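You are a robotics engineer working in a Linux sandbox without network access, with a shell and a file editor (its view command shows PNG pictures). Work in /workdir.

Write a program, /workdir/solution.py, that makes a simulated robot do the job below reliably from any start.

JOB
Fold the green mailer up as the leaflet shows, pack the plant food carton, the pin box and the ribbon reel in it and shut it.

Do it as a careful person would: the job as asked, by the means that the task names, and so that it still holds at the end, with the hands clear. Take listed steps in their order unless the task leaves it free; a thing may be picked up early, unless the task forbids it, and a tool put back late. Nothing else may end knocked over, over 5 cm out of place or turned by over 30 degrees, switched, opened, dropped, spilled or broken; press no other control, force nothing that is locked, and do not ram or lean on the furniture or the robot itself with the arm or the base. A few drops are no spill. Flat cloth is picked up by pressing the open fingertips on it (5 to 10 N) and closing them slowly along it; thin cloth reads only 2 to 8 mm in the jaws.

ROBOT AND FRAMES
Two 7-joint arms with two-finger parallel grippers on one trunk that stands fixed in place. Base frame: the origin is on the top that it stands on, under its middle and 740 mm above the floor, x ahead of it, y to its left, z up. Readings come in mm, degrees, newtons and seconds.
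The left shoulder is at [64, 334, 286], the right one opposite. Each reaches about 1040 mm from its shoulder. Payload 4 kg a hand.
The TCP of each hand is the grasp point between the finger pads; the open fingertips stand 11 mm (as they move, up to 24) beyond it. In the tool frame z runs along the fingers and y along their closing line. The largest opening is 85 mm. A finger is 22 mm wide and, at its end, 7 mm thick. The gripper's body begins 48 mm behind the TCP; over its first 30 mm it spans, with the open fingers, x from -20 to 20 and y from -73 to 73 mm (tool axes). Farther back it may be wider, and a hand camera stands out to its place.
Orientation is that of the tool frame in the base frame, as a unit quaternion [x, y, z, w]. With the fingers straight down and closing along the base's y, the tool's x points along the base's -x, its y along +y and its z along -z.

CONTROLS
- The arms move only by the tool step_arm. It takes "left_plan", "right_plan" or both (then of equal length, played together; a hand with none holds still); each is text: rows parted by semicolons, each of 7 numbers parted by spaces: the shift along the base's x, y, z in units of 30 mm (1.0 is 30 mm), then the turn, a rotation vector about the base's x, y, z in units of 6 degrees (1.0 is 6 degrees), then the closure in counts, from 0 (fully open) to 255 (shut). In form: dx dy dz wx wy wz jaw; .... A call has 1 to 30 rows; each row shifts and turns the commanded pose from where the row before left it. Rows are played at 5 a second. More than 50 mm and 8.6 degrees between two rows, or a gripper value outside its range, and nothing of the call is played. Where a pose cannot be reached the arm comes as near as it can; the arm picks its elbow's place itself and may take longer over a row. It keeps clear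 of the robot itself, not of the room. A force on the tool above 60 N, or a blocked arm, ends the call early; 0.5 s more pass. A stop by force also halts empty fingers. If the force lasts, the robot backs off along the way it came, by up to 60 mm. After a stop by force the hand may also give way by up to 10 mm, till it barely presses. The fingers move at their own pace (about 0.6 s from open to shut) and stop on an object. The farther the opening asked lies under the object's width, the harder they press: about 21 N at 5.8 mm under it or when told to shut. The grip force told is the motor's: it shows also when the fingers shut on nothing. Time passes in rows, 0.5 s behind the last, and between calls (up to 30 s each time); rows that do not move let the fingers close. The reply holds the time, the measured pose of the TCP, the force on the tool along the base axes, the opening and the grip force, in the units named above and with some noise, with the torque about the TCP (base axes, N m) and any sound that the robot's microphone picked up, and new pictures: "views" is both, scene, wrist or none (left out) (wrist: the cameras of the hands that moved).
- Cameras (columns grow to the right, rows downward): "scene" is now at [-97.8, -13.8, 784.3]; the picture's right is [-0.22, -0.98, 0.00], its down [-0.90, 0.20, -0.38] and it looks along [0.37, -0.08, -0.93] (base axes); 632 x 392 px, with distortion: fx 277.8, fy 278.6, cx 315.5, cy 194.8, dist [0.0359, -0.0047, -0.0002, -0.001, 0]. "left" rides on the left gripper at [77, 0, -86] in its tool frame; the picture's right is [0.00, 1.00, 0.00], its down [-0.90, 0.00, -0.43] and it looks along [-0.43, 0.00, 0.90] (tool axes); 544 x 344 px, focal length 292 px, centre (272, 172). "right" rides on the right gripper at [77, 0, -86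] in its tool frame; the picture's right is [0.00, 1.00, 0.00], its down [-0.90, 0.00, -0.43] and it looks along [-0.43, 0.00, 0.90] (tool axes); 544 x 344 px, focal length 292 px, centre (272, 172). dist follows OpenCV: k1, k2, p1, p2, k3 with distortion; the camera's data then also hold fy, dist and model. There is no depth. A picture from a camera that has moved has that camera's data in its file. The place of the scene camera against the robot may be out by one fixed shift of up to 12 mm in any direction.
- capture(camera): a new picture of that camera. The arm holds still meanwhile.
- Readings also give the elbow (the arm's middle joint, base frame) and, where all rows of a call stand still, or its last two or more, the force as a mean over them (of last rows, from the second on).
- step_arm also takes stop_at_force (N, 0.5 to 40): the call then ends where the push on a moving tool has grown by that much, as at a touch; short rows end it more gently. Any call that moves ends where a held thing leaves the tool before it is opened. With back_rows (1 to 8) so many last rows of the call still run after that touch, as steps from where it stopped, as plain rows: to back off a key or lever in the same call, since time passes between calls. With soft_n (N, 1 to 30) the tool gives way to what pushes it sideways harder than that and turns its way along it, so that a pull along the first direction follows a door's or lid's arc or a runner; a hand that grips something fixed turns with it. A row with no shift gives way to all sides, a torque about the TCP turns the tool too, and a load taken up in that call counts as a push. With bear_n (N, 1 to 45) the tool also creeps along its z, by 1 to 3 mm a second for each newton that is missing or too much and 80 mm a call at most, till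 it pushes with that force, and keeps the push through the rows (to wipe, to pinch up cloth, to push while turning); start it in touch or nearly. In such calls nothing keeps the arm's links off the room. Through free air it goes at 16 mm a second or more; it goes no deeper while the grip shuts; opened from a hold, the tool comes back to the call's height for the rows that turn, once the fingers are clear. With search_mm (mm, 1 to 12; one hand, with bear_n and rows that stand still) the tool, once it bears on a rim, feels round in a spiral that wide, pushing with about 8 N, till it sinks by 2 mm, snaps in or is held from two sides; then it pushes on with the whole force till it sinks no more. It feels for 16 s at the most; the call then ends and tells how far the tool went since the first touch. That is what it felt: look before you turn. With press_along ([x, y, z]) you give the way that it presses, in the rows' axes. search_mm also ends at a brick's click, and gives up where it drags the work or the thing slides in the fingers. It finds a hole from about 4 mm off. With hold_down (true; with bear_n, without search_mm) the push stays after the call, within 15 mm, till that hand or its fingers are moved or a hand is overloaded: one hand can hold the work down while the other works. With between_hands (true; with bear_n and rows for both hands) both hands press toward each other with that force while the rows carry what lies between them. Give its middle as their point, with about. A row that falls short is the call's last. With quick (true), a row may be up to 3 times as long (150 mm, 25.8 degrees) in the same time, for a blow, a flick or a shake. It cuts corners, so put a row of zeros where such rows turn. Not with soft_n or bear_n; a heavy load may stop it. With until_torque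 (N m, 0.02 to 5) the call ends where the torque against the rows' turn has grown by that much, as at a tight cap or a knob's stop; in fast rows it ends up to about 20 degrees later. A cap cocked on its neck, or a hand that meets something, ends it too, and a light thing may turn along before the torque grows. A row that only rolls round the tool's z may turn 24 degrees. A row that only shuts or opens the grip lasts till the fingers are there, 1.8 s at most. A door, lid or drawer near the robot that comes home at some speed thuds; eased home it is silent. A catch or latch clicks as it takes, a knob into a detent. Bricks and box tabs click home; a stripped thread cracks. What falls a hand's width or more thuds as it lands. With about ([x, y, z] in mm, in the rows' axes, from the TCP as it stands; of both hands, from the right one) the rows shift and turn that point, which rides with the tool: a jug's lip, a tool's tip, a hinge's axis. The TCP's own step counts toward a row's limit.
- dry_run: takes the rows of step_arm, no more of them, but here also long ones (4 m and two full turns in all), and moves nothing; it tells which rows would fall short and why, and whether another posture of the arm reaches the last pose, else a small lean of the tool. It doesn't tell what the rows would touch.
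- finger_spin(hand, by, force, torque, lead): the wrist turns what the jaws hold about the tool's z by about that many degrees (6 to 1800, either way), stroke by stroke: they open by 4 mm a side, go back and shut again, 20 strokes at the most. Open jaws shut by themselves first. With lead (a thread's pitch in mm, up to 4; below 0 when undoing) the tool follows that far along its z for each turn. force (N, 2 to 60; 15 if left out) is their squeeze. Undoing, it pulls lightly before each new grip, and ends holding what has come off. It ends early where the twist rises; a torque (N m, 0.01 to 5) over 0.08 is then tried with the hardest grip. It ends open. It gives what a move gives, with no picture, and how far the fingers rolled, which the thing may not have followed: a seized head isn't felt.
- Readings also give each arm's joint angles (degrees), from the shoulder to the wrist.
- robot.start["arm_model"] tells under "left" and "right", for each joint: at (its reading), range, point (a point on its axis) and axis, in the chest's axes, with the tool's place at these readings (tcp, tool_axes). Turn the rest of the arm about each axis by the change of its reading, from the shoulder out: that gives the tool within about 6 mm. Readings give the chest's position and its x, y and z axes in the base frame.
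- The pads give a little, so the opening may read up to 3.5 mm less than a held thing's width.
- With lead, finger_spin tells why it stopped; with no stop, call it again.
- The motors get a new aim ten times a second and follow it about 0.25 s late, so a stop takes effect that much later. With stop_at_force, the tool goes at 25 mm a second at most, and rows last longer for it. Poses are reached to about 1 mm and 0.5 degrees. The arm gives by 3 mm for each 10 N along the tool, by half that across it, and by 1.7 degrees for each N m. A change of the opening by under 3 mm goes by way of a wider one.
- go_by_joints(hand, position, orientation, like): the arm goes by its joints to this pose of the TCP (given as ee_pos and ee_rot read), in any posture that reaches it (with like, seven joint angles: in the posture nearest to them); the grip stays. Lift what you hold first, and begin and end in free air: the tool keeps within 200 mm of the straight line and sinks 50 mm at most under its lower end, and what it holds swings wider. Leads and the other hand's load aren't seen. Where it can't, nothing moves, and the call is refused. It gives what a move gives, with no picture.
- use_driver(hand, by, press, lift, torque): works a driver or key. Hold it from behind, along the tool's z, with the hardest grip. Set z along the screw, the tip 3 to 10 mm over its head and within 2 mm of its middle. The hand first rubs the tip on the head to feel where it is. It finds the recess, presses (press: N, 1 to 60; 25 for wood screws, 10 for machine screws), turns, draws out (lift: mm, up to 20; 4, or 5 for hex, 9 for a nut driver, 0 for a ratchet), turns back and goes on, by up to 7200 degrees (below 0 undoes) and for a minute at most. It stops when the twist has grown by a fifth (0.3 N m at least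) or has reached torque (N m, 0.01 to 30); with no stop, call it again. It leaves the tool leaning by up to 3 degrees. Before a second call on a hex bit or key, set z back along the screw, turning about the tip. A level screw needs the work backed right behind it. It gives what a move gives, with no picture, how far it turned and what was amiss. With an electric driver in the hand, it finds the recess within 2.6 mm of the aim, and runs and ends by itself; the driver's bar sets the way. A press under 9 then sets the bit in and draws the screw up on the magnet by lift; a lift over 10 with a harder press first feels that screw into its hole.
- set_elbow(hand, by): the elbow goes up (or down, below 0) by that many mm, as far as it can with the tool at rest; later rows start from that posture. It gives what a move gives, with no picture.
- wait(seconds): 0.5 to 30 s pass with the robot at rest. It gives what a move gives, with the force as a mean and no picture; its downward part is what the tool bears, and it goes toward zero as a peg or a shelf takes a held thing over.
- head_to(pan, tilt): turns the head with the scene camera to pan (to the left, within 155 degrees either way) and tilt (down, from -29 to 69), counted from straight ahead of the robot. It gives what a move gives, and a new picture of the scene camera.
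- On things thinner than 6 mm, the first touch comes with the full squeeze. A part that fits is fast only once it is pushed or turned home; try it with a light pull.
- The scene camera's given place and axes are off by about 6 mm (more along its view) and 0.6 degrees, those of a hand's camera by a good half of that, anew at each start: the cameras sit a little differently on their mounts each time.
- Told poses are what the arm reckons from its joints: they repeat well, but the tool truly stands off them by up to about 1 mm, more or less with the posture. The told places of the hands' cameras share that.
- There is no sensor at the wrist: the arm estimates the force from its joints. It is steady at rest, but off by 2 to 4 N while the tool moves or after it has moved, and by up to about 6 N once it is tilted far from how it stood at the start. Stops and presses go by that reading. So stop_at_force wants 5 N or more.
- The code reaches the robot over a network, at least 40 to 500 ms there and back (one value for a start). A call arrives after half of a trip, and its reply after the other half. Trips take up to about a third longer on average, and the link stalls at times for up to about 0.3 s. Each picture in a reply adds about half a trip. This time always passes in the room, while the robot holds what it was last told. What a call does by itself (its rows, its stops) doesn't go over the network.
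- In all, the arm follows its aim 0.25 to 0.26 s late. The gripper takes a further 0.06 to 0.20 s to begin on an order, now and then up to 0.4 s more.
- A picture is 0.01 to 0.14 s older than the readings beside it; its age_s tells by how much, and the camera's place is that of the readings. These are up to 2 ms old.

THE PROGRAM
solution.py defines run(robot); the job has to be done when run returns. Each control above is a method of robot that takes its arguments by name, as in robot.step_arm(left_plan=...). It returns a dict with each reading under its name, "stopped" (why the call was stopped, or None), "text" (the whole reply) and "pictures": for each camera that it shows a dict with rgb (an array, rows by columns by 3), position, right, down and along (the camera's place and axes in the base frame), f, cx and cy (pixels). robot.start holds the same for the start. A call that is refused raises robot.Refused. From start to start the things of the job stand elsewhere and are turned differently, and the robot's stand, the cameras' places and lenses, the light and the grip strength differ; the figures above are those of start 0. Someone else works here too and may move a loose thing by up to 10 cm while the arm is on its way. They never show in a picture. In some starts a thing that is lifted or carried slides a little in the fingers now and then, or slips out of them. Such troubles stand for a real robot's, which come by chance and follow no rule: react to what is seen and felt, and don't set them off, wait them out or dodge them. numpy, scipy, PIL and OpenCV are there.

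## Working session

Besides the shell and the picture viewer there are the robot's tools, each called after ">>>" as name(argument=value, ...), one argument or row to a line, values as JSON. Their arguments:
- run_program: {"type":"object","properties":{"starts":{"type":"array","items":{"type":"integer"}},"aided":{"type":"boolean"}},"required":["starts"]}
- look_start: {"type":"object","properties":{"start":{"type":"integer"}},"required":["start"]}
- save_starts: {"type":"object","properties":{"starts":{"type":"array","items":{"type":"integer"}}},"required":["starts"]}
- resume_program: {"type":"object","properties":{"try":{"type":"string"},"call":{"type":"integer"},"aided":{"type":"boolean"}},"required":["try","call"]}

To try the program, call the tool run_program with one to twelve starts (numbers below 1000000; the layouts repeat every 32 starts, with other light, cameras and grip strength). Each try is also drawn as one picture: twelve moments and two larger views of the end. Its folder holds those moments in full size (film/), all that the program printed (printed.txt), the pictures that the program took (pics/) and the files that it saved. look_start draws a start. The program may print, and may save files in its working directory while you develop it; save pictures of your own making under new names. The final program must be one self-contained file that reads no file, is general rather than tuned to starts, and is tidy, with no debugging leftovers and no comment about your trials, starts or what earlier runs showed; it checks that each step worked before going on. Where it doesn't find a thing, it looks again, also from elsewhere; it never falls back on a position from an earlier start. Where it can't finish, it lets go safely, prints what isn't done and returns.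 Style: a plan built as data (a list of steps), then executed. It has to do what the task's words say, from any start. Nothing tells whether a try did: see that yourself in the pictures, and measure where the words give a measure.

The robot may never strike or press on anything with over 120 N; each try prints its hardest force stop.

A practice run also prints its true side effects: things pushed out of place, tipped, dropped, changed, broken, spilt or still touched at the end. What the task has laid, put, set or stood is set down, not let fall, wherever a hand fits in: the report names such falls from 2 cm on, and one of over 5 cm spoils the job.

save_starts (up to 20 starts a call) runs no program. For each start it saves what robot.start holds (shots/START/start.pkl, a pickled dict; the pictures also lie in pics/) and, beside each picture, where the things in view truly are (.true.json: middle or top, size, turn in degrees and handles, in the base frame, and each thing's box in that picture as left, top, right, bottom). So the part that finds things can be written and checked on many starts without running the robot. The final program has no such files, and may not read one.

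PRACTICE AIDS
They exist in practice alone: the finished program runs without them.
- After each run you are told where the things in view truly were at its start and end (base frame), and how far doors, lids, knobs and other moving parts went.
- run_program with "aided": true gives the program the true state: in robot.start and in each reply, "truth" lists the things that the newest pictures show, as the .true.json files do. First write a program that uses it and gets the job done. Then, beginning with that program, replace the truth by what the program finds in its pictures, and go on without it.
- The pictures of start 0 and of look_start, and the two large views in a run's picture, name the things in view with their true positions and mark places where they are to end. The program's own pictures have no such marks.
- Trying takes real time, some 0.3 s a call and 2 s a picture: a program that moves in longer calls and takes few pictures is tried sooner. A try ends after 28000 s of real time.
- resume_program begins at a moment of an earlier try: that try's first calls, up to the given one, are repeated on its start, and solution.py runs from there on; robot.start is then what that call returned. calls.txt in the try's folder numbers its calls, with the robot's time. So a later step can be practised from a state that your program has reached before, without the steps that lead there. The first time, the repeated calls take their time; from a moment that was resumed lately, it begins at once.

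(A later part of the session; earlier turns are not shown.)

```bash
cd /workdir && wc -l my/src/*.py && cat my/src/g_job.py
```

```text
  140 my/src/a_base.py
  226 my/src/b_arm.py
  154 my/src/c_model.py
  241 my/src/d_vision.py
  268 my/src/e_moves.py
  205 my/src/f_room.py
  628 my/src/g_job.py
 1862 total
# ---------------------------------------------------------------- holds and work places

Hold = namedtuple("Hold", "ways force least_grip")

HOLDS = {(name, s): hold for s in HAND for name, hold in {
    "floor corner": Hold(holding_down(66 * s, 32, 3, 60), 36, 0),
    "floor": Hold(holding_down(23 * s, 0, 12, 50), 36, 0),
    "back ear": Hold(taking_back_ear(s), 0, 1),
    "raised ear": Hold(taking_raised_ear(s), 30, 1),
    "wall": Hold(taking_side_wall(s, -5), 0, 5),
    "wall's end": Hold(taking_side_wall(s, -25), 0, 5),
    "wall's top": Hold(leaning_on_side_wall(s), 22, 0)}.items()}

SIDE_WALL = {s: [part(s, name) for name in ("outer wall", "wall top", "inner wall")] for s in HAND}
SIDE_SHAPES = [(0, 0, 10), (0, 0, 30), (25, 0, 40), (50, 0, 40), (50, 42, 41), (52, 40, 65), (90, 88, 92)]
EARS_IN = {"front wall": 86, **{name: 90 for name in PANELS if "ear" in name}}
ONE_SIDE_IN = {**EARS_IN, "back wall": 84, **dict.fromkeys(SIDE_WALL[1], 90)}
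OPEN_BOX = {**ONE_SIDE_IN, **dict.fromkeys(SIDE_WALL[-1], 90)}


def creasing(s):
    wall, ear, front = inner_wall_flap(s), back_ear_flap(s), front_wall_flap(s)
    strokes = [feeling_edge(wall), feeling_edge(ear), HOLDS["floor corner", s].ways]
    if s < 0:
        strokes += [feeling_edge(front), *bending_over(front, front_wall_flap(s, 72, 15), 153, 1)]
    return joined(strokes, sweeping_front_ear(s), bending_over(ear, back_ear_flap(s, 68, 8), 162, 1))


# A work place: where it is best, the shapes that the mailer takes there, and what the hands
# do there. The lid can only rise in the gap between the mast and an arm's pedestal.
Station = namedtuple("Station", "nominal shapes work")

STATIONS = {
    "middle": Station(vec(210, 0, 90), [{}], {s: creasing(s) for s in HAND}),
    "gap": Station(vec(308, -139, 90), [{**EARS_IN, "back wall": angle} for angle in (0, 8, 25, 45)],
                   {1: joined(raising_back_wall(1), raising_side(1), rolling_side_in(1)),
                    -1: HOLDS["floor", -1].ways + HOLDS["raised ear", -1].ways}),
    "packing": Station(vec(240, 32, 90), [ONE_SIDE_IN],
                       {1: joined(sweeping_wing(1), bending_tuck(1), shutting_lid(1)),
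                        -1: joined(raising_side(-1), rolling_side_in(-1), sweeping_wing(-1))})}

LEANS = (0, 10, -12, 20, -25, 30, 38)
Grasp = namedtuple("Grasp", "cost side lean bearing put")


# ---------------------------------------------------------------- basic skills

class Worker:
    """Knows where things are, and can look, travel, hold, pick and put."""

    def __init__(self, robot):
        self.rig = Rig(robot)
        self.mounts = {camera: np.zeros(6) for camera in ("scene", *HAND.values())}
        self.room = None
        self.mailer = Mailer()
        self.lying = {}     # good: its place on the bench
        self.holds = {}     # side: the name of its hold and the mailer's place as it took it
        self.loads = {}     # side: waypoints that put the good in that hand back

    # ---- looking

    def as_views(self, pictures):
        arms = np.vstack([self.rig.body(side) for side in HAND])
        return [View(camera, pictures[camera], mount, arms) for camera, mount in self.mounts.items() if camera in pictures]

    def views(self, *cameras):
        return self.as_views({camera: self.rig.call("capture", camera=camera)["pictures"][camera]
                              for camera in cameras or self.mounts})

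    def outlooks(self):
        """Views of the whole bench, from one place of the head and the hands after another."""
        for n, pan in enumerate((0, 35, -35)):
            self.go_aside(*HAND, skip=n)
            scene = self.as_views(self.rig.call("head_to", pan=pan, tilt=69)["pictures"])
            if pan:
                self.rig.call("head_to", pan=0, tilt=69)
            yield scene + self.views(*HAND.values())

    def locate_mailer(self, views):
        """Fit the mailer to the views; if it is not where it was, search for it round about."""
        here, elsewhere = deepcopy(self.mailer), deepcopy(self.mailer)
        fits = [(fit_mailer(here, views), here)]
        if fits[0][0] < 0.72:
            place, elsewhere.place = elsewhere.place, np.zeros(3)
            yaws = place[2] + np.arange(-40, 41, 4)
            elsewhere.place = search_colour(views, GREEN, elsewhere.surface(), place, 150, yaws)
            fits.append((fit_mailer(elsewhere, views, (22, 14, 10, 7, 5, 4, 3, 3)), elsewhere))
        share, best = max(fits, key=lambda fit: fit[0])
        if share < 0.5:
            raise Trouble("the mailer does not look as it should")
        self.mailer = best

    def look(self, creases=(), options=()):
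        """Look at the mailer from close by; the named creases may stand at any of the optional angles."""
        self.travel({side: watching(side).at(self.mailer.place) for side in HAND if side not in self.holds})
        views = self.views()
        if creases:
            choose_angles(self.mailer, views, creases, options)
        self.locate_mailer(views)
        return views

    def measure(self, crease, least=-16):
        self.look([crease], range(least, 125, 7))
        return self.mailer[crease]

    def find(self, goods):
        """Find where these goods lie on the bench."""
        missing = list(goods)
        for views in self.outlooks():
            places = {good: find_good(good, views, vec(200, 0), 800) for good in missing}
            self.lying.update({good: place for good, place in places.items() if place is not None})
            missing = [good for good in missing if places[good] is None]
            if not missing:
                return
        raise Trouble(f"the {missing[0].name} is nowhere to be seen")

    # ---- moving

    def space(self, side, box=None, but=None, other_arm=None):
        things = [to_base(place, good.top()) for good, place in self.lying.items() if good != but]
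        card = (box or self.mailer).surface()
        return Space(self.room, side, things + [card[card[:, 2] > 8]], other_arm)

    def travel(self, goals, pace=1.4):
        """Take the hands through free air to goals = {side: waypoint}: together if there is room
        for that, else in turn, if need be with one of them standing aside first."""
        goals = {side: goal for side, goal in goals.items() if goal.distance(self.rig.aim[side]) > 6}
        orders = list(itertools.permutations(goals.items()))
        if len(goals) == 2:
            paths = {side: self.space(side).flight(self.rig.aim[side], goal, self.rig.roll(side))[1]
                     for side, goal in goals.items()}
            if not self.rig.crowding(paths, pace):
                return self.fly(paths, pace)
            orders += [((second[0], self.aside(second[0])), first, second) for first, second in orders]
        for path in min(map(self.flights, orders), key=lambda plan: plan[0])[1]:
            self.fly(path, pace)

    def fly(self, paths, pace):
        self.rig.move(paths, pace)
        for side in paths:
            self.rig.trim(side)

    def flights(self, legs):
        """The cost and the paths of some legs = (side, goal) that are flown one after the other."""
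        at = {side: (self.rig.aim[side], self.rig.roll(side), self.rig.body(side)) for side in HAND}
        total, paths = 0.0, []
        for side, goal in legs:
            cost, path = self.space(side, other_arm=at[-side][2]).flight(at[side][0], goal, at[side][1])
            at[side] = goal, 0.0, Arm(side, [goal]).balls()[0]
            total += cost
            paths.append({side: path})
        return total, paths

    def aside(self, side, skip=0):
        ways = standing_aside(side)[skip:]
        return ways[Space(self.room, side).cost(ways).argmin()]

    def go_aside(self, *sides, skip=0):
        self.travel({side: self.aside(side, skip) for side in sides})
        for side in sides:
            self.rig.raise_elbow(side)

    def arm_aside(self, side):
        return Arm(side, [self.aside(side)]).balls()[0]

    def follow(self, side, strokes):
        for stroke in strokes:
            self.rig.move({side: [way.at(self.mailer.place) for way in stroke]})

    def play(self, side, strokes):
        self.travel({side: strokes[0][0].at(self.mailer.place)})
        self.follow(side, strokes)

    # ---- holding the mailer

    def take_hold(self, name, side):
        hold = HOLDS[name, side]
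        above, near, *rest = (way.at(self.mailer.place) for way in hold.ways)
        self.travel({side: above})
        if not self.rig.move({side: [near]}, touch=20 if hold.least_grip else None):
            raise Trouble(f"the fingers landed on the card above the {name}")
        self.rig.move({side: rest})
        self.holds[side] = name, self.mailer.place
        if self.rig.reading(side, "grip_width") < hold.least_grip:
            self.let_go(side)
            raise Trouble(f"the fingers missed the {name}")

    def let_go(self, side):
        name, place = self.holds.pop(side)
        self.rig.move({side: [way.but(rows=2).at(place) for way in HOLDS[name, side].ways[-2::-1]]})

    def keep_hold(self, wanted):
        """Hold the mailer as wanted = (name, side) says, or not at all."""
        for side, (name, _) in list(self.holds.items()):
            if (name, side) != wanted:
                self.let_go(side)
                self.look()
        if wanted:
            if not self.holds:
                self.take_hold(*wanted)
            if HOLDS[wanted].force:
                self.rig.press(wanted[1], HOLDS[wanted].force)

    # ---- picking and putting

    def best_grasp(self, good, place, put, box=None):
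        """The easiest way to take a good; put(side, lean) gives the cost and the waypoints of putting it down."""
        options = []
        for side in HAND:
            space = self.space(side, box, good, self.arm_aside(-side))
            for lean in LEANS:
                cost, ways = put(side, lean)
                for heading in place[2] + np.arange(0, 360, 30 if good.is_round else 180):
                    reach = reaching_for(gripping(good, lean).at(vec(*place[:2], heading)))
                    effort = abs(lean) / 50 + norm(reach[-1].tip - SHOULDER[side]) / 500
                    options.append(Grasp(cost + space.cost(reach).max() + effort, side, lean, heading, ways))
        return min(options, key=lambda grasp: grasp.cost)

    def pick(self, good, choose):
        """Take a good from the bench; choose(good) gives the grasp for where it lies. Gives that grasp."""
        for _ in range(4):
            place, grasp = self.lying[good], choose(good)
            side, grip = grasp.side, gripping(good, grasp.lean)
            self.go_aside(-side)
            self.travel({side: reaching_for(grip.at(vec(*place[:2], grasp.bearing)))[0]})
            seen = find_good(good, self.views(HAND[side]), place, 140)
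            if seen is None:
                self.find([good])
                continue
            self.lying[good] = seen
            turned = 0 if good.is_round else wrap(seen[2] - place[2], 180)
            if norm(seen[:2] - place[:2]) < 20 and abs(turned) < 12:
                self.close_on(good, side, grip.at(vec(*seen[:2], grasp.bearing + turned)))
                return grasp
        raise Trouble(f"the {good.name} does not stay put")

    def close_on(self, good, side, grip):
        *approach, down = reaching_for(grip)
        self.rig.move({side: approach[1:]})
        if not self.rig.move({side: [down]}, touch=9) and self.rig.aim[side].tip[2] > down.tip[2] + 4:
            raise Trouble(f"a finger landed on the {good.name}")
        self.rig.move({side: [grip.but(width=good.width + 3, squeeze=False, rows=2), grip.but(rows=2), grip.shifted(z=25, rows=2)]})
        self.loads[side] = [grip.shifted(z=z) for z in (60, 25, 12, -1)]
        del self.lying[good]
        self.check_load(good, side)

    def check_load(self, good, side):
        if abs(self.rig.reading(side, "grip_width") - good.width) > 8:
            raise Trouble(f"the {good.name} is not in the fingers")

    def put(self, side, ways):
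        """Set the load down along these waypoints, and go back along them."""
        if not self.rig.move({side: ways[2:]}, touch=22) and self.rig.aim[side].tip[2] > ways[-1].tip[2] + 12:
            raise Trouble("something is in the way of setting down")
        self.release(side, ways)

    def release(self, side, ways):
        width = min(float(self.rig.reading(side, "grip_width")) + 8, 85)
        self.rig.aim[side] = opened(self.rig.aim[side], width)
        del self.loads[side]
        self.rig.move({side: [self.rig.aim[side].but(rows=4)] + [opened(way, width) for way in ways[-2::-1]]}, 0.7)

    def transfer(self, good, choose):
        grasp = self.pick(good, choose)
        self.travel({grasp.side: grasp.put[0]}, 0.9)
        self.rig.move({grasp.side: grasp.put[1:2]}, 0.7)
        self.check_load(good, grasp.side)
        self.put(grasp.side, grasp.put)
        return grasp

    def recover(self):
        """After a mishap: draw back the hands that hold nothing, and put back what is carried."""
        for side in HAND:
            width = float(self.rig.reading(side, "grip_width"))
            if width < 10:
                self.loads.pop(side, None)
            if side not in self.loads and side not in self.holds:
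                self.rig.aim[side] = aim = opened(self.rig.aim[side], min(width + 10, 85))
                with suppress(Trouble):
                    self.rig.move({side: [aim.backed(3, rows=3), aim.backed(3 + shortfall(aim.tip[2], 140))]}, 0.5)
        for side, ways in list(self.loads.items()):
            aim = self.rig.aim[side]
            self.rig.move({side: [aim.shifted(z=shortfall(aim.tip[2], 110))]}, 0.7)
            self.travel({side: ways[0]}, 0.9)
            self.rig.move({side: ways[1:]}, touch=12)
            self.release(side, ways)


# ---------------------------------------------------------------- the steps

class Job(Worker):
    """Each step does its work, looks at the outcome and gives whether it is good."""

    TRIES = 4

    def __init__(self, robot):
        super().__init__(robot)
        self.stations = {}      # name: place
        self.route = None
        self.busy = None        # a plan of how far each spot lies from where the work is done
        self.stack = 3.0        # the height of what is packed
        self.attempt = 0

    def accomplish(self, step):
        self.rig.clicks, troubled = 0, False
        for self.attempt in range(self.TRIES):
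            try:
                if troubled:
                    self.recover()
                    if self.stations:
                        self.look()
                    troubled = False
                self.keep_hold(step.hold)
                if step.action(self, *step.arguments):
< truncated lines 324-350 >
... GREEN, BLANK.face_point, vec(200, 0), 600, range(0, 360, 5))

    def lay_out_work(self):
        for name, station in STATIONS.items():
            card = np.vstack([Mailer(folds=folds).surface() for folds in station.shapes])
            self.stations[name] = best_place(self.room, station.nominal, card, station.work)
        self.route = Route(self.room, self.stations["middle"])
        spots = [Mailer(place).surface() for place in self.route.onward_from(self.mailer.place)]
        last = self.stations["middle"]
        for station, place in zip(STATIONS.values(), self.stations.values()):
            spots += [Mailer(between, station.shapes[0]).surface() for between in np.linspace(last, place, 8)]
            spots += [way.at(place).tip for ways in station.work.values() for way in ways if way.tip[2] < 40]
            last = place
        self.busy = cKDTree(np.vstack(spots)[:, :2]).query(GROUND[..., :2], distance_upper_bound=200)[0]

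    def clear_bench(self):
        """Put aside the goods that lie in the way, or that could not be reached once the box stands."""
        self.find(GOODS)
        box = Mailer(self.stations["packing"], OPEN_BOX)
        for good in sorted(GOODS, key=lambda good: -on_plan(self.busy, self.lying[good])):
            if (on_plan(self.busy, to_base(self.lying[good], good.rim()[0])).min() < 30
                    or self.packing_grasp(good, self.lying[good], box).cost > 4):
                self.park(good)
        return True

    def park(self, good):
        grasp = self.transfer(good, self.parking_grasp)
        self.rig.move({grasp.side: reaching_for(grasp.put[-1])[:1]})
        place = find_good(good, self.views(HAND[grasp.side]), grasp.put[-1].tip, 60)
        if place is None:
            raise Trouble(f"the {good.name} is not where it was put")
        self.lying[good] = place

    def parking_grasp(self, good):
        """A grasp that takes a good to the nearest free spot from which it is easy to pack."""
        place, radius = self.lying[good], good.length / 2 + 6
        box = Mailer(self.stations["packing"], OPEN_BOX)
        crowded = (shortfall(self.busy, radius + 35) + shortfall(self.room.clear, radius + 50)
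                   + 3 * shortfall(self.room.within, radius + 12)
                   + sum(shortfall(norm(GROUND[..., :2] - other_place[:2]), radius + other.length / 2 + 40)
                         for other, other_place in self.lying.items() if other != good))
        reach = np.min([norm((GROUND - shoulder)[..., :2]) for shoulder in SHOULDER.values()], axis=0)
        trouble = (crowded + 0.1 * (shortfall(reach, 275) + shortfall(520, reach)) + shortfall(GROUND[..., 0], 60)
                   + norm(GROUND[..., :2] - place[:2]) / 60)[::3, ::3]
        options = []
        for cell in np.argsort(trouble, axis=None)[:12]:
            spot = GROUND[::3, ::3].reshape(-1, 3)[cell]
            grasp = self.best_grasp(good, place, partial(self.way_to_park, good, spot))
            down = grasp.put[-1]
            later = self.packing_grasp(good, vec(*spot[:2], bearing(down.axes[1, 0], down.axes[0, 0])), box)
            options.append(grasp._replace(cost=grasp.cost + later.cost + trouble.flat[cell]))
            if max(grasp.cost, later.cost) < 4:
                break
        return min(options, key=lambda grasp: grasp.cost)

    def way_to_park(self, good, spot, side, lean):
        grips = [gripping(good, lean).at(vec(*spot[:2], heading)) for heading in range(0, 360, 20)]
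        space = self.space(side, None, good, self.arm_aside(-side))
        costs = space.cost(joined(map(reaching_for, grips))).reshape(len(grips), -1).max(axis=1)
        costs -= [0.2 * grip.axes[:, 0] @ unit(spot - SHOULDER[side]) for grip in grips]
        return costs.min(), [grips[costs.argmin()].shifted(z=z) for z in (32, 16, 12, -1)]

    def slide_blank(self):
        """Drag the flat blank with two fingertips till it lies before the robot, lid toward it."""
        goal = self.stations["middle"]
        self.locate_mailer(self.views("scene"))
        for strokes in range(14):
            if Route.length(Route.centred(self.mailer.place) - Route.centred(goal)) < 10 + strokes / 2:
                return self.study_blank()
            spaces = {side: self.space(side) for side in HAND}
            options = []
            for stop in self.route.stops(self.mailer.place)[::2]:
                amiss, paths = drag_stroke(spaces, self.mailer.place, stop)
                options.append((amiss + 3 * len(options), paths))
                if amiss < 4:
                    break
            self.drag(min(options, key=lambda option: option[0])[1])
            views = self.views("scene")
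            self.mailer.place = search_colour(views, GREEN, BLANK.face_point, self.mailer.place, 260,
                                              self.mailer.place[2] + np.arange(-72, 73, 4))
            self.locate_mailer(views)
        return False

    def drag(self, paths):
        rows = 1 + int(max(norm(ways[1].tip - ways[0].tip) for ways in paths.values()) / 4.5)
        self.travel({side: ways[0].shifted(z=45) for side, ways in paths.items()})
        self.rig.move({side: [ways[0].shifted(z=12), ways[0].shifted(z=-4, rows=3)]
                       + [way.shifted(z=-4, rows=rows) for way in ways[1:]]
                       + [ways[-1].shifted(z=-4), ways[-1].shifted(z=60)] for side, ways in paths.items()})

    def study_blank(self):
        """See the blank with the hands turned two ways, which tells how the cameras sit on them."""
        self.mailer.place[2] %= 360
        views = []
        for roll in (70, 0):
            self.travel({side: watching(side, roll).at(self.mailer.place) for side in HAND})
            views += self.views()
        return fit_mailer(self.mailer, views, calibrate=True) > 0.7

    # ---- folding

    def lift(self, side, flap, push, top=62):
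        self.play(side, [feeling_edge(flap)])
        tip = self.rig.measured(side).seen_from(self.mailer.place).tip
        felt = (tip - flap.hinge) @ flap.out - extent(flap.axes, flap.out)
        radius = np.clip(felt, flap.length - 3, flap.length + 3) - push - self.attempt
        self.follow(side, [lifting_edge(flap, radius, top)])

    def bend(self, side, crease, flap, push, strokes):
        if self.mailer[crease] < 20:
            self.lift(side, flap, push)
            self.follow(side, strokes)
        else:
            self.play(side, [[strokes[0][0].shifted(z=40)]] + strokes)
        return self.measure(crease)

    def fold_front_wall(self, side):
        for s in HAND:
            self.mailer.expect(part(s, "front ear"), -6, 10)
        flap = front_wall_flap(side)
        return self.bend(side, "front wall", flap, 8, bending_over(flap, front_wall_flap(side, 72, 15), 153, 7)) > 76

    def fold_front_ear(self, side):
        self.play(side, sweeping_front_ear(side))
        self.look(["front wall", part(side, "front ear")], itertools.product(range(58, 95, 9), range(-10, 115, 12)))
        return self.mailer[part(side, "front ear")] > 72

    def right_front_wall(self, side):
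        self.play(side, righting_front_wall(side, 2.5 * self.attempt))
        return self.measure("front wall", 55) > 84 - self.attempt

    def crease_inner_wall(self, side):
        flap = inner_wall_flap(side)
        self.lift(side, flap, 4, 70)
        top = self.rig.aim[side].seen_from(self.mailer.place)
        self.follow(side, [[top.shifted(6 * side, 0, 10), top.shifted(10 * side, 0, 40)]])
        return self.measure(part(side, "inner wall")) > 19

    def fold_back_ear(self, side):
        flap = back_ear_flap(side)
        return self.bend(side, part(side, "back ear"), flap, 4, bending_over(flap, back_ear_flap(side, 68, 8), 162, 3)) > 78

    def carry(self, name, side, station):
        """Take the mailer by an ear or a wall and slide it to a work place."""
        goal = self.stations[station]
        self.go_aside(-side)
        self.take_hold(name, side)
        grip = self.rig.aim[side].seen_from(self.mailer.place)
        try:
            self.rig.move({side: [grip.at(place) for place in np.linspace(self.mailer.place, goal, 5)[1:]]}, 0.6)
        finally:
            self.mailer.place = place_under(self.rig.aim[side], grip)
            self.holds[side] = name, self.mailer.place
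            self.let_go(side)
        self.look()
        return Route.length(self.mailer.place - goal) < 9 + 2 * self.attempt

    def raise_back_wall(self, side):
        """One hand pushes the wall up and keeps it there till the other has taken its far ear."""
        self.play(side, raising_back_wall(side, max(self.mailer["back wall"], 0)))
        self.mailer.expect("lid", 0, 4)
        views = self.views()
        choose_angles(self.mailer, views, ["back wall"], range(3, 100, 7))
        self.locate_mailer(views)
        if self.mailer["back wall"] < 76:
            raise Trouble("the back wall did not come up")
        del self.holds[-side]
        self.follow(-side, leaving_floor(-side))
        self.take_hold("raised ear", -side)
        pusher = self.rig.aim[side].seen_from(self.mailer.place)
        self.follow(side, [[pusher.shifted(0, -8, 30), pusher.shifted(100 * side, -30, 70)]])
        self.rig.press(-side, HOLDS["raised ear", -side].force)
        return self.measure("back wall", 40) > 80

    def fold_side(self, side):
        """Roll the side wall in over the ears; its two tabs click into the floor."""
        outer, _, inner = creases = SIDE_WALL[side]
        if self.mailer[outer] < 12 and self.mailer[inner] < 19 and not self.crease_inner_wall(side):
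            return False
        if self.mailer[outer] < 80:
            self.play(side, (raising_side if self.mailer[outer] < 40 else raising_sprung_side)(side) + rolling_side_in(side))
            self.look(creases, SIDE_SHAPES)
        if self.mailer[outer] >= 80 and self.rig.clicks < 2:
            self.play(side, seating_side(side, 68 - self.attempt))
            self.look(creases, SIDE_SHAPES)
        return self.mailer[outer] >= 80 and self.rig.clicks >= 2

    # ---- packing

    def packing_grasp(self, good, place=None, box=None):
        def way_in(side, lean):
            headings = [heading for heading, fits in ((-90, good.is_round and lean >= 0), (0, lean <= 20), (180, lean <= 20)) if fits]
            paths = [[way.at(box.place) for way in lowering_in(good, lean, heading, self.stack)] for heading in headings]
            costs = [spaces[side].cost(path).max() + 0.3 * (heading >= 0) for heading, path in zip(headings, paths)]
            return (min(costs), paths[np.argmin(costs)]) if paths else (np.inf, None)

        box = box or self.mailer
        spaces = {side: Space(self.room, side, (), self.arm_aside(-side)) for side in HAND}
        return self.best_grasp(good, self.lying[good] if place is None else place, way_in, box)

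    def pack(self, good):
        """Lay a good on the stack in the middle of the box."""
        if good not in self.lying:
            if self.is_packed(good):
                return True
            self.find([good])
        if self.packing_grasp(good).cost > 10:
            self.park(good)
        self.transfer(good, self.packing_grasp)
        return self.is_packed(good)

    def is_packed(self, good):
        views = self.look()
        inside = np.mgrid[-70:71:5, -42:43:4, 0:1].reshape(3, -1).T + UP * (self.stack + good.HEIGHT)
        share = np.any([view.label_at(to_base(self.mailer.place, inside)) == good.colour for view in views[1:]], axis=0).mean()
        if share * 140 * 84 < 0.3 * good.length * good.width:
            return False
        self.stack += good.HEIGHT
        return True

    # ---- shutting

    def lid_point(self, distance):
        """Where the lid stands (mailer's frame) at this distance from its hinge."""
        rotations, shifts = self.mailer.frames()
        lid = INDEX["lid"]
        return to_local(self.mailer.place, rotations[lid] @ (BLANK.hinges[lid] + vec(0, distance, 0)) + shifts[lid])

    def fold_wing(self, side):
        wing = part(side, "wing")
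        self.play(side, sweeping_wing(side, self.lid_point(52)[1], self.mailer[wing] < 30))
        return self.measure(wing) > 88 - 2 * self.attempt

    def fold_tuck(self, side):
        lean = self.mailer["back wall"] + self.mailer["lid"] - 90
        self.play(side, bending_tuck(side, self.lid_point(0)[1], lean))
        self.look(["lid", "tuck"], itertools.product(range(-12, 13, 6), range(0, 80, 10)))
        return self.mailer["tuck"] > 28

    def shut_lid(self, side):
        if self.mailer["lid"] < 70:
            self.play(side, shutting_lid(side))
        self.play(side, pressing_lid(side))
        self.mailer.expect("tuck", 90)
        return self.measure("lid") + self.mailer["back wall"] > 173

    def stand_clear(self):
        if self.room:
            self.go_aside(*HAND)
        return True


Step = namedtuple("Step", "title hold action arguments", defaults=((),))

PLAN = [
    Step("look the bench over", None, Job.survey),
    Step("make room on the bench", None, Job.clear_bench),
    Step("slide the blank to the middle", None, Job.slide_blank),
    Step("fold the front wall up", ("floor corner", 1), Job.fold_front_wall, [-1]),
    Step("fold the first front ear in", ("floor corner", 1), Job.fold_front_ear, [-1]),
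    Step("crease the first inner wall", ("floor corner", 1), Job.crease_inner_wall, [-1]),
    Step("fold the first back ear in", ("floor corner", 1), Job.fold_back_ear, [-1]),
    Step("fold the second front ear in", ("floor corner", -1), Job.fold_front_ear, [1]),
    Step("set the front wall upright", ("floor corner", -1), Job.right_front_wall, [1]),
    Step("crease the second inner wall", ("floor corner", -1), Job.crease_inner_wall, [1]),
    Step("fold the second back ear in", ("floor corner", -1), Job.fold_back_ear, [1]),
    Step("slide the lid out from under the mast", None, Job.carry, ["back ear", 1, "gap"]),
    Step("fold the back wall up", ("floor", -1), Job.raise_back_wall, [1]),
    Step("roll the first side wall in", ("raised ear", -1), Job.fold_side, [1]),
    Step("slide the box to the middle", None, Job.carry, ["wall", 1, "packing"]),
    Step("roll the second side wall in", ("wall", 1), Job.fold_side, [-1]),
    *(Step(f"pack the {good.name}", None, Job.pack, [good]) for good in GOODS),
    Step("fold the first wing in", ("wall's end", 1), Job.fold_wing, [-1]),
    Step("fold the second wing in", ("wall's end", -1), Job.fold_wing, [1]),
    Step("fold the tuck flap", ("wall's top", -1), Job.fold_tuck, [1]),
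    Step("shut the lid", ("wall's top", -1), Job.shut_lid, [1]),
    Step("take the hands away", None, Job.stand_clear),
]


def run(robot):
    job = Job(robot)
    for n, step in enumerate(PLAN):
        if not job.accomplish(step):
            job.give_up()
            print("Not done:", "; ".join(step.title for step in PLAN[n:]))
            return
    print("The mailer is folded, packed and shut.")
```

```bash
cd /workdir && sed -n 320,355p my/src/g_job.py; cat my/src/a_base.py my/src/b_arm.py
```

```text
    def give_up(self):
        for action in (self.recover, *(partial(self.let_go, side) for side in self.holds), self.stand_clear):
            with suppress(Trouble):
                action()

    # ---- getting ready

    def survey(self):
        first = self.as_views(self.rig.call("head_to", pan=0, tilt=69)["pictures"])
        self.room = Room(first, self.sight_blank(first))
        for views in self.outlooks():
            self.mailer = Mailer(self.sight_blank(views))
            if fit_mailer(self.mailer, views, (30, 22, 14, 10, 7, 5, 4, 3, 3), calibrate=True) > 0.7:
                self.room = Room(views + first, self.mailer.place)
                self.lay_out_work()
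                return True
        return False

    @staticmethod
    def sight_blank(views):
        return search_colour(views, GREEN, BLANK.face_point, vec(200, 0), 600, range(0, 360, 5))

    def lay_out_work(self):
        for name, station in STATIONS.items():
            card = np.vstack([Mailer(folds=folds).surface() for folds in station.shapes])
            self.stations[name] = best_place(self.room, station.nominal, card, station.work)
        self.route = Route(self.room, self.stations["middle"])
        spots = [Mailer(place).surface() for place in self.route.onward_from(self.mailer.place)]
        last = self.stations["middle"]
        for station, place in zip(STATIONS.values(), self.stations.values()):
            spots += [Mailer(between, station.shapes[0]).surface() for between in np.linspace(last, place, 8)]
            spots += [way.at(place).tip for ways in station.work.values() for way in ways if way.tip[2] < 40]
            last = place
        self.busy = cKDTree(np.vstack(spots)[:, :2]).query(GROUND[..., :2], distance_upper_bound=200)[0]

"""Fold the green mailer, pack the carton, the pin box and the reel in it, and shut it.

Lengths are in mm, angles in degrees and forces in newtons. The mailer's own frame has
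its origin under the middle of its floor, Y toward the lid and Z up. The mailer is worked
on with its lid toward the robot, so side +1 (its +X) is the left hand's and side -1 the
right hand's; a hand is named by its side.
"""
import itertools
from collections import namedtuple
from contextlib import suppress
from copy import deepcopy
from functools import partial

import cv2
import numpy as np
from scipy import ndimage, sparse
from scipy.sparse.csgraph import dijkstra
from scipy.spatial import cKDTree
from scipy.spatial.transform import Rotation

HAND = {1: "left", -1: "right"}
UP = np.array([0.0, 0.0, 1.0])


class Trouble(Exception):
    """A step cannot go on as planned."""


# ---------------------------------------------------------------- geometry

def vec(*values):
    return np.array(values, float)


def norm(v):
    return np.linalg.norm(v, axis=-1)


def unit(v):
    v = np.asarray(v, float)
    return v / np.maximum(norm(v), 1e-9)[..., None]


def dot(a, b):
    return np.sum(a * b, axis=-1)


def sind(angle):
    return np.sin(np.radians(angle))


def cosd(angle):
    return np.cos(np.radians(angle))


def bearing(y, x):
    return np.degrees(np.arctan2(y, x))


def wrap(angle, period=360):
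    return (angle + period / 2) % period - period / 2


def turn(rotation_vector):
    return Rotation.from_rotvec(rotation_vector, degrees=True).as_matrix()


def turn_between(old, new):
    return Rotation.from_matrix(new @ old.T).as_rotvec(degrees=True)


def about_z(angle):
    return np.array([[cosd(angle), -sind(angle), 0], [sind(angle), cosd(angle), 0], [0, 0, 1]])


def apply(rotations, points):
    return np.einsum("...ij,...j->...i", rotations, points)


def to_base(place, points):
    """Base coordinates of points given in a frame that lies at place = (x, y, yaw)."""
    return np.asarray(points, float) @ about_z(place[2]).T + vec(place[0], place[1], 0)


def to_local(place, points):
    return (np.asarray(points, float) - vec(place[0], place[1], 0)) @ about_z(place[2])


def shortfall(value, least):
    return np.maximum(least - value, 0)


class Way(namedtuple("Way", "tip axes width rows squeeze", defaults=(0, 1, False))):
    """A waypoint: the point between the fingers' ends, the tool's axes (as columns), the
    opening, the least number of rows to get there, and whether the jaws are told to shut."""

    @property
    def tcp(self):
        return self.tip - self.axes[:, 2] * finger_overhang(self.width)

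    def distance(self, other):
        return norm(self.tip - other.tip) + norm(turn_between(self.axes, other.axes)) + abs(self.width - other.width)

    def but(self, **changes):
        return self._replace(**{"rows": 1, **changes})

    def shifted(self, x=0.0, y=0.0, z=0.0, **changes):
        return self.but(tip=self.tip + vec(x, y, z), **changes)

    def backed(self, distance, **changes):
        return self.but(tip=self.tip - distance * self.axes[:, 2], **changes)

    def at(self, place):
        return self._replace(tip=to_base(place, self.tip), axes=about_z(place[2]) @ self.axes)

    def seen_from(self, place):
        return self._replace(tip=to_local(place, self.tip), axes=about_z(-place[2]) @ self.axes)


def place_under(way, local):
    """The place of the frame in which a waypoint is the local one."""
    yaw = bearing(*(way.axes @ local.axes.T)[1::-1, 0])
    return vec(*(way.tip - about_z(yaw) @ local.tip)[:2], yaw)


def finger_overhang(width):
    """How far the fingers' ends stand beyond the TCP at this opening."""
    return np.sqrt(57.15 ** 2 - (np.clip(width, 0, 85) / 2 - 5) ** 2) - 32.1


def hanging(camera_bearing):
    """Axes of a tool that points straight down and has its camera toward this bearing."""
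    return about_z(camera_bearing) @ np.diag([1.0, -1.0, -1.0])


def leaning(front=0.0, side=0.0, camera_bearing=-90.0):
    """Tool axes in the mailer's frame; the wrist leans toward its front and its +X."""
    return turn([0, side, 0]) @ turn([front, 0, 0]) @ hanging(camera_bearing)


# ---------------------------------------------------------------- the robot's body

SHOULDER = {side: vec(60, 330 * side, 285.6) for side in HAND}
UPPER_ARM, FOREARM, WRIST_TO_TCP = 420.8, 314.3, 309.4
MAST = np.array([(32, 0, 108, 48)] + [(25 - 0.24 * z, 0, z, 28) for z in range(150, 700, 35)], float)
PEDESTALS = np.array([(0, 0, 25, 54), (0, 0, 70, 48)]
                     + [(60, 330 * side, z, 52) for side in HAND for z in range(30, 320, 40)], float)
TRUNK = np.vstack([MAST, PEDESTALS])
UPPER_ARM_ROOM = {side: np.array([(60, 330 * side, z, 66) for z in range(290, 460, 40)], float) for side in HAND}


def gap(balls, others):
    """The least clearance between two sets of balls (x, y, z, radius), for each pose."""
    a, b = balls[..., :, None, :], others[..., None, :, :]
    return (norm(a[..., :3] - b[..., :3]) - a[..., 3] - b[..., 3]).min(axis=(-1, -2))


class Arm:
    """One arm, elbow up, at each of some waypoints."""

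    # Balls in the tool's frame: x, y, z, radius, and how y follows half the opening.
    GRIPPER = np.array(
        [(0, k * y, z, r, k * follows) for k in (1, -1) for y, z, r, follows in
         ((4, 8, 12, 1), (7, -9, 14, 1), (18, -29, 18, 1), (34, -46, 20, 0.5), (48, -66, 22, 0))]
        + [(0, 0, -60, 28, 0), (72, 0, -98, 26, 0), (55, 25, -165, 25, 0), (55, -25, -165, 25, 0)]
        + [(0, 0, -z, 42, 0) for z in range(105, 316, 35)], float)
    LOAD = np.array([(x, 0, 8, 26, 0) for x in (-32, 32)], float)

    def __init__(self, side, ways, elbow=None):
        self.side = side
        self.shape = np.vstack([self.GRIPPER, self.LOAD]) if ways[0].squeeze else self.GRIPPER
        self.axes = np.array([way.axes for way in ways])
        self.width = np.array([way.width for way in ways], float)
        self.along = self.axes[:, :, 2]
        self.tcp = np.array([way.tip for way in ways]) - self.along * finger_overhang(self.width)[:, None]
        self.wrist = self.tcp - WRIST_TO_TCP * self.along
        self.span = norm(self.wrist - SHOULDER[side])
        out = unit(self.wrist - SHOULDER[side])
        up = unit(UP - out * out[:, 2:])
        self.plane = np.cross(up, out)
        cos = np.clip((UPPER_ARM ** 2 + self.span ** 2 - FOREARM ** 2)
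                      / (2 * UPPER_ARM * self.span), -1, 1)[:, None]
        self.elbow = SHOULDER[side] + UPPER_ARM * (cos * out + np.sqrt(1 - cos ** 2) * up)
        if elbow is not None:
            self.elbow[:] = elbow

    def hand_balls(self):
        local = np.repeat(self.shape[None, :, :4], len(self.tcp), axis=0)
        local[:, :, 1] += self.shape[:, 4] * self.width[:, None] / 2
        local[:, :, :3] = self.tcp[:, None] + local[:, :, :3] @ self.axes.transpose(0, 2, 1)
        return local

    def balls(self):
        links = np.concatenate([np.linspace(self.wrist, self.elbow, 8, axis=1),
                                np.linspace(self.elbow, SHOULDER[self.side], 9, axis=1)], axis=1)
        links = np.concatenate([links, np.full(links.shape[:2] + (1,), 48.0)], axis=2)
        return np.concatenate([self.hand_balls(), links], axis=1)

    def strain(self):
        """Zero where the pose is within reach and clear of the trunk, else by how much it is not."""
        fore = unit(self.wrist - self.elbow)
        hinge = unit(np.cross(fore, self.along))
        bend = np.degrees(np.arccos(np.clip(dot(fore, self.along), -1, 1)))
        twist = bearing(dot(np.cross(self.plane, hinge), fore), dot(self.plane, hinge))
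        camera = self.axes[:, :, 0]
        roll = bearing(dot(hinge, camera), dot(np.cross(self.along, hinge), camera))
        return (shortfall(self.span, 255) + shortfall(715, self.span)
                + shortfall(norm((self.wrist - SHOULDER[self.side])[:, :2]), 150)
                + shortfall(bend, 10) + shortfall(112, bend)
                + shortfall(100, abs(twist)) + shortfall(155, abs(roll))
                + shortfall(gap(self.balls()[:, :-11], np.vstack([TRUNK, UPPER_ARM_ROOM[-self.side]])), 10))


def to_polar(side, way):
    """The wrist's bearing and distance from the shoulder, the tip's height, the tool's lean and its roll."""
    wrist = way.tip - (WRIST_TO_TCP + 20) * way.axes[:, 2] - SHOULDER[side]
    azimuth = bearing(wrist[1], wrist[0])
    lean = unit(np.cross(way.axes[:, 2], UP)) * np.degrees(np.arccos(np.clip(-way.axes[2, 2], -1, 1)))
    heading = bearing(*(turn(-lean) @ way.axes)[1::-1, 0])
    return vec(azimuth, norm(wrist[:2]), way.tip[2], *(lean @ about_z(heading))[:2], wrap(heading - azimuth))


def from_polar(side, polar, like):
    azimuth, distance, height, lean_x, lean_y, roll = polar
    axes = about_z(azimuth + roll) @ turn([lean_x, lean_y, 0]) @ hanging(0)
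    tip = SHOULDER[side] + distance * vec(cosd(azimuth), sind(azimuth), 0) + (WRIST_TO_TCP + 20) * axes[:, 2]
    return like.but(tip=vec(tip[0], tip[1], height), axes=axes)


class Rig:
    """Plays waypoints (base frame) on the robot and keeps track of where each hand is aimed."""

    ROW_MM, ROW_DEGREES, MAX_ROWS = 30.0, 7.0, 30
    NEWTONS_PER_MM = 2.6

    def __init__(self, robot):
        self.robot = robot
        self.reply = robot.start
        self.aim = {side: self.measured(side) for side in HAND}
        self.clicks = 0

    def reading(self, side, name):
        return np.array(self.reply[f"{HAND[side]}_{name}"], float)

    def measured(self, side):
        axes = Rotation.from_quat(self.reading(side, "ee_rot")).as_matrix()
        width = float(np.clip(self.reading(side, "grip_width"), 0, 85))
        return Way(self.reading(side, "ee_pos") + axes[:, 2] * finger_overhang(width), axes, width)

    def body(self, side):
        return Arm(side, [self.measured(side)], self.reading(side, "elbow")).balls()[0]

    def roll(self, side):
        return -side * self.reading(side, "joint angles")[6]

    def resync(self, side):
        """Take the measured pose for the aim; the jaws keep their order."""
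        now, aim = self.measured(side), self.aim[side]
        self.aim[side] = aim.but(tip=now.tcp + now.axes[:, 2] * finger_overhang(aim.width), axes=now.axes)

    def trim(self, side):
        """In free air a hand is where it is aimed, so the reckoned aim is drawn toward the reading."""
        aim, now = self.aim[side], self.measured(side)
        self.aim[side] = aim.but(tip=aim.tip + 0.4 * (now.tcp - aim.tcp),
                                 axes=turn(0.4 * turn_between(aim.axes, now.axes)) @ aim.axes)

    def call(self, control, **arguments):
        try:
            reply = getattr(self.robot, control)(**arguments)
        except self.robot.Refused as refusal:
            raise Trouble(f"{control} was refused: {refusal}") from refusal
        self.reply = {**self.reply, **reply}
        self.clicks += str(reply.get("heard")).count("click")
        return reply

    def rows(self, start, ways, pace):
        """The waypoints cut into steps that fit a row."""
        steps = []
        for way in ways:
            shift, rotation = way.tcp - start.tcp, turn_between(start.axes, way.axes)
            count = max(way.rows, int(np.ceil(max(norm(shift) / (self.ROW_MM * pace),
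                                                  norm(rotation) / min(self.ROW_DEGREES * pace, 8.3)))))
            for part in np.arange(1, count + 1) / count:
                axes = turn(rotation * part) @ start.axes
                width = start.width + (way.width - start.width) * part
                tip = start.tcp + shift * part + axes[:, 2] * finger_overhang(width)
                steps.append(Way(tip, axes, width, 1, way.squeeze))
            start = way
        return steps

    def plan_text(self, side, steps):
        rows = []
        for last, step in zip([self.aim[side]] + steps, steps):
            numbers = [*(step.tcp - last.tcp) / 30, *turn_between(last.axes, step.axes) / 6]
            jaw = 255 if step.squeeze else np.clip(255 - 3 * step.width, 0, 255)
            rows.append(" ".join(f"{number:.4f}" for number in numbers) + f" {jaw:.0f}")
        return ";".join(rows)

    def in_step(self, paths, pace):
        """The rows of paths = {side: waypoints}; the hand that is done first waits."""
        steps = {side: self.rows(self.aim[side], ways, pace) for side, ways in paths.items()}
        count = max(map(len, steps.values()))
        return {side: rows + rows[-1:] * (count - len(rows)) for side, rows in steps.items()}

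    def crowding(self, paths, pace):
        """By how much the arms would come too near each other on these paths."""
        return shortfall(gap(*(Arm(side, rows).balls() for side, rows in self.in_step(paths, pace).items())), 5).max()

    def move(self, paths, pace=1.0, touch=None):
        """Move the hands along paths = {side: waypoints}. With touch (a force), stop where
        something is met. Gives whether the move ran to its end."""
        steps = self.in_step(paths, pace)
        for first in range(0, max(map(len, steps.values())), self.MAX_ROWS):
            part = {side: rows[first:first + self.MAX_ROWS] for side, rows in steps.items()}
            plans = {f"{HAND[side]}_plan": self.plan_text(side, rows) for side, rows in part.items()}
            reply = self.call("step_arm", **plans, **({"stop_at_force": touch} if touch else {}))
            self.aim.update({side: rows[-1] for side, rows in part.items()})
            if reply["stopped"]:
                left_over = {side: rows[first:] for side, rows in steps.items()}
                return self.after_stop(reply["stopped"], left_over, pace, touch)
            if any("out of reach" in key for key in reply):
                for side in paths:
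                    self.resync(side)
                raise Trouble("a pose was out of reach")
        return True

    def after_stop(self, reason, steps, pace, touch):
        """A stop takes both hands' aims back to where they are. Card that slips out from
        between open fingers is no reason to halt, so such a move is played to its end."""
        resting = {side: [aim] for side, aim in self.aim.items() if side not in steps}
        for side in HAND:
            self.resync(side)
        if "left the tool" in reason and not any(self.aim[side].squeeze for side in HAND):
            row = int(reason.split("row ")[1].split()[0]) if "row " in reason else self.MAX_ROWS
            return self.move({**resting, **{side: rows[row:] or rows[-1:] for side, rows in steps.items()}}, pace, touch)
        if touch and "as was asked" in reason:
            return False
        raise Trouble(reason)

    def can_reach(self, side, ways):
        """Whether the robot itself finds that the hand can go along these waypoints."""
        some = [ways[n] for n in np.unique(np.linspace(0, len(ways) - 1, self.MAX_ROWS).round()).astype(int)]
        return "fall short" not in self.call("dry_run", **{f"{HAND[side]}_plan": self.plan_text(side, some)})["text"]

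    def raise_elbow(self, side):
        """Bring an elbow that has strayed back over the line from the shoulder to the wrist."""
        aim = self.aim[side]
        if norm(self.reading(side, "elbow") - Arm(side, [aim]).elbow[0]) > 35:
            like = self.reading(side, "joint angles")
            azimuth, *_, roll = to_polar(side, aim)
            like[::2] = -side * vec(azimuth, 0, 0, roll)
            with suppress(Trouble):
                self.call("go_by_joints", hand=HAND[side], position=aim.tcp.tolist(), like=like.tolist(),
                          orientation=Rotation.from_matrix(aim.axes).as_quat().tolist())
            self.resync(side)

    def press(self, side, force):
        """Bear down with this force on what the hand rests on."""
        for _ in range(3):
            missing = force - self.reading(side, "wrist_force")[2]
            if abs(missing) < 4:
                return
            sink = np.clip(missing / self.NEWTONS_PER_MM, -5, 5)
            self.move({side: [self.aim[side].shifted(z=-sink, rows=2)]})
```

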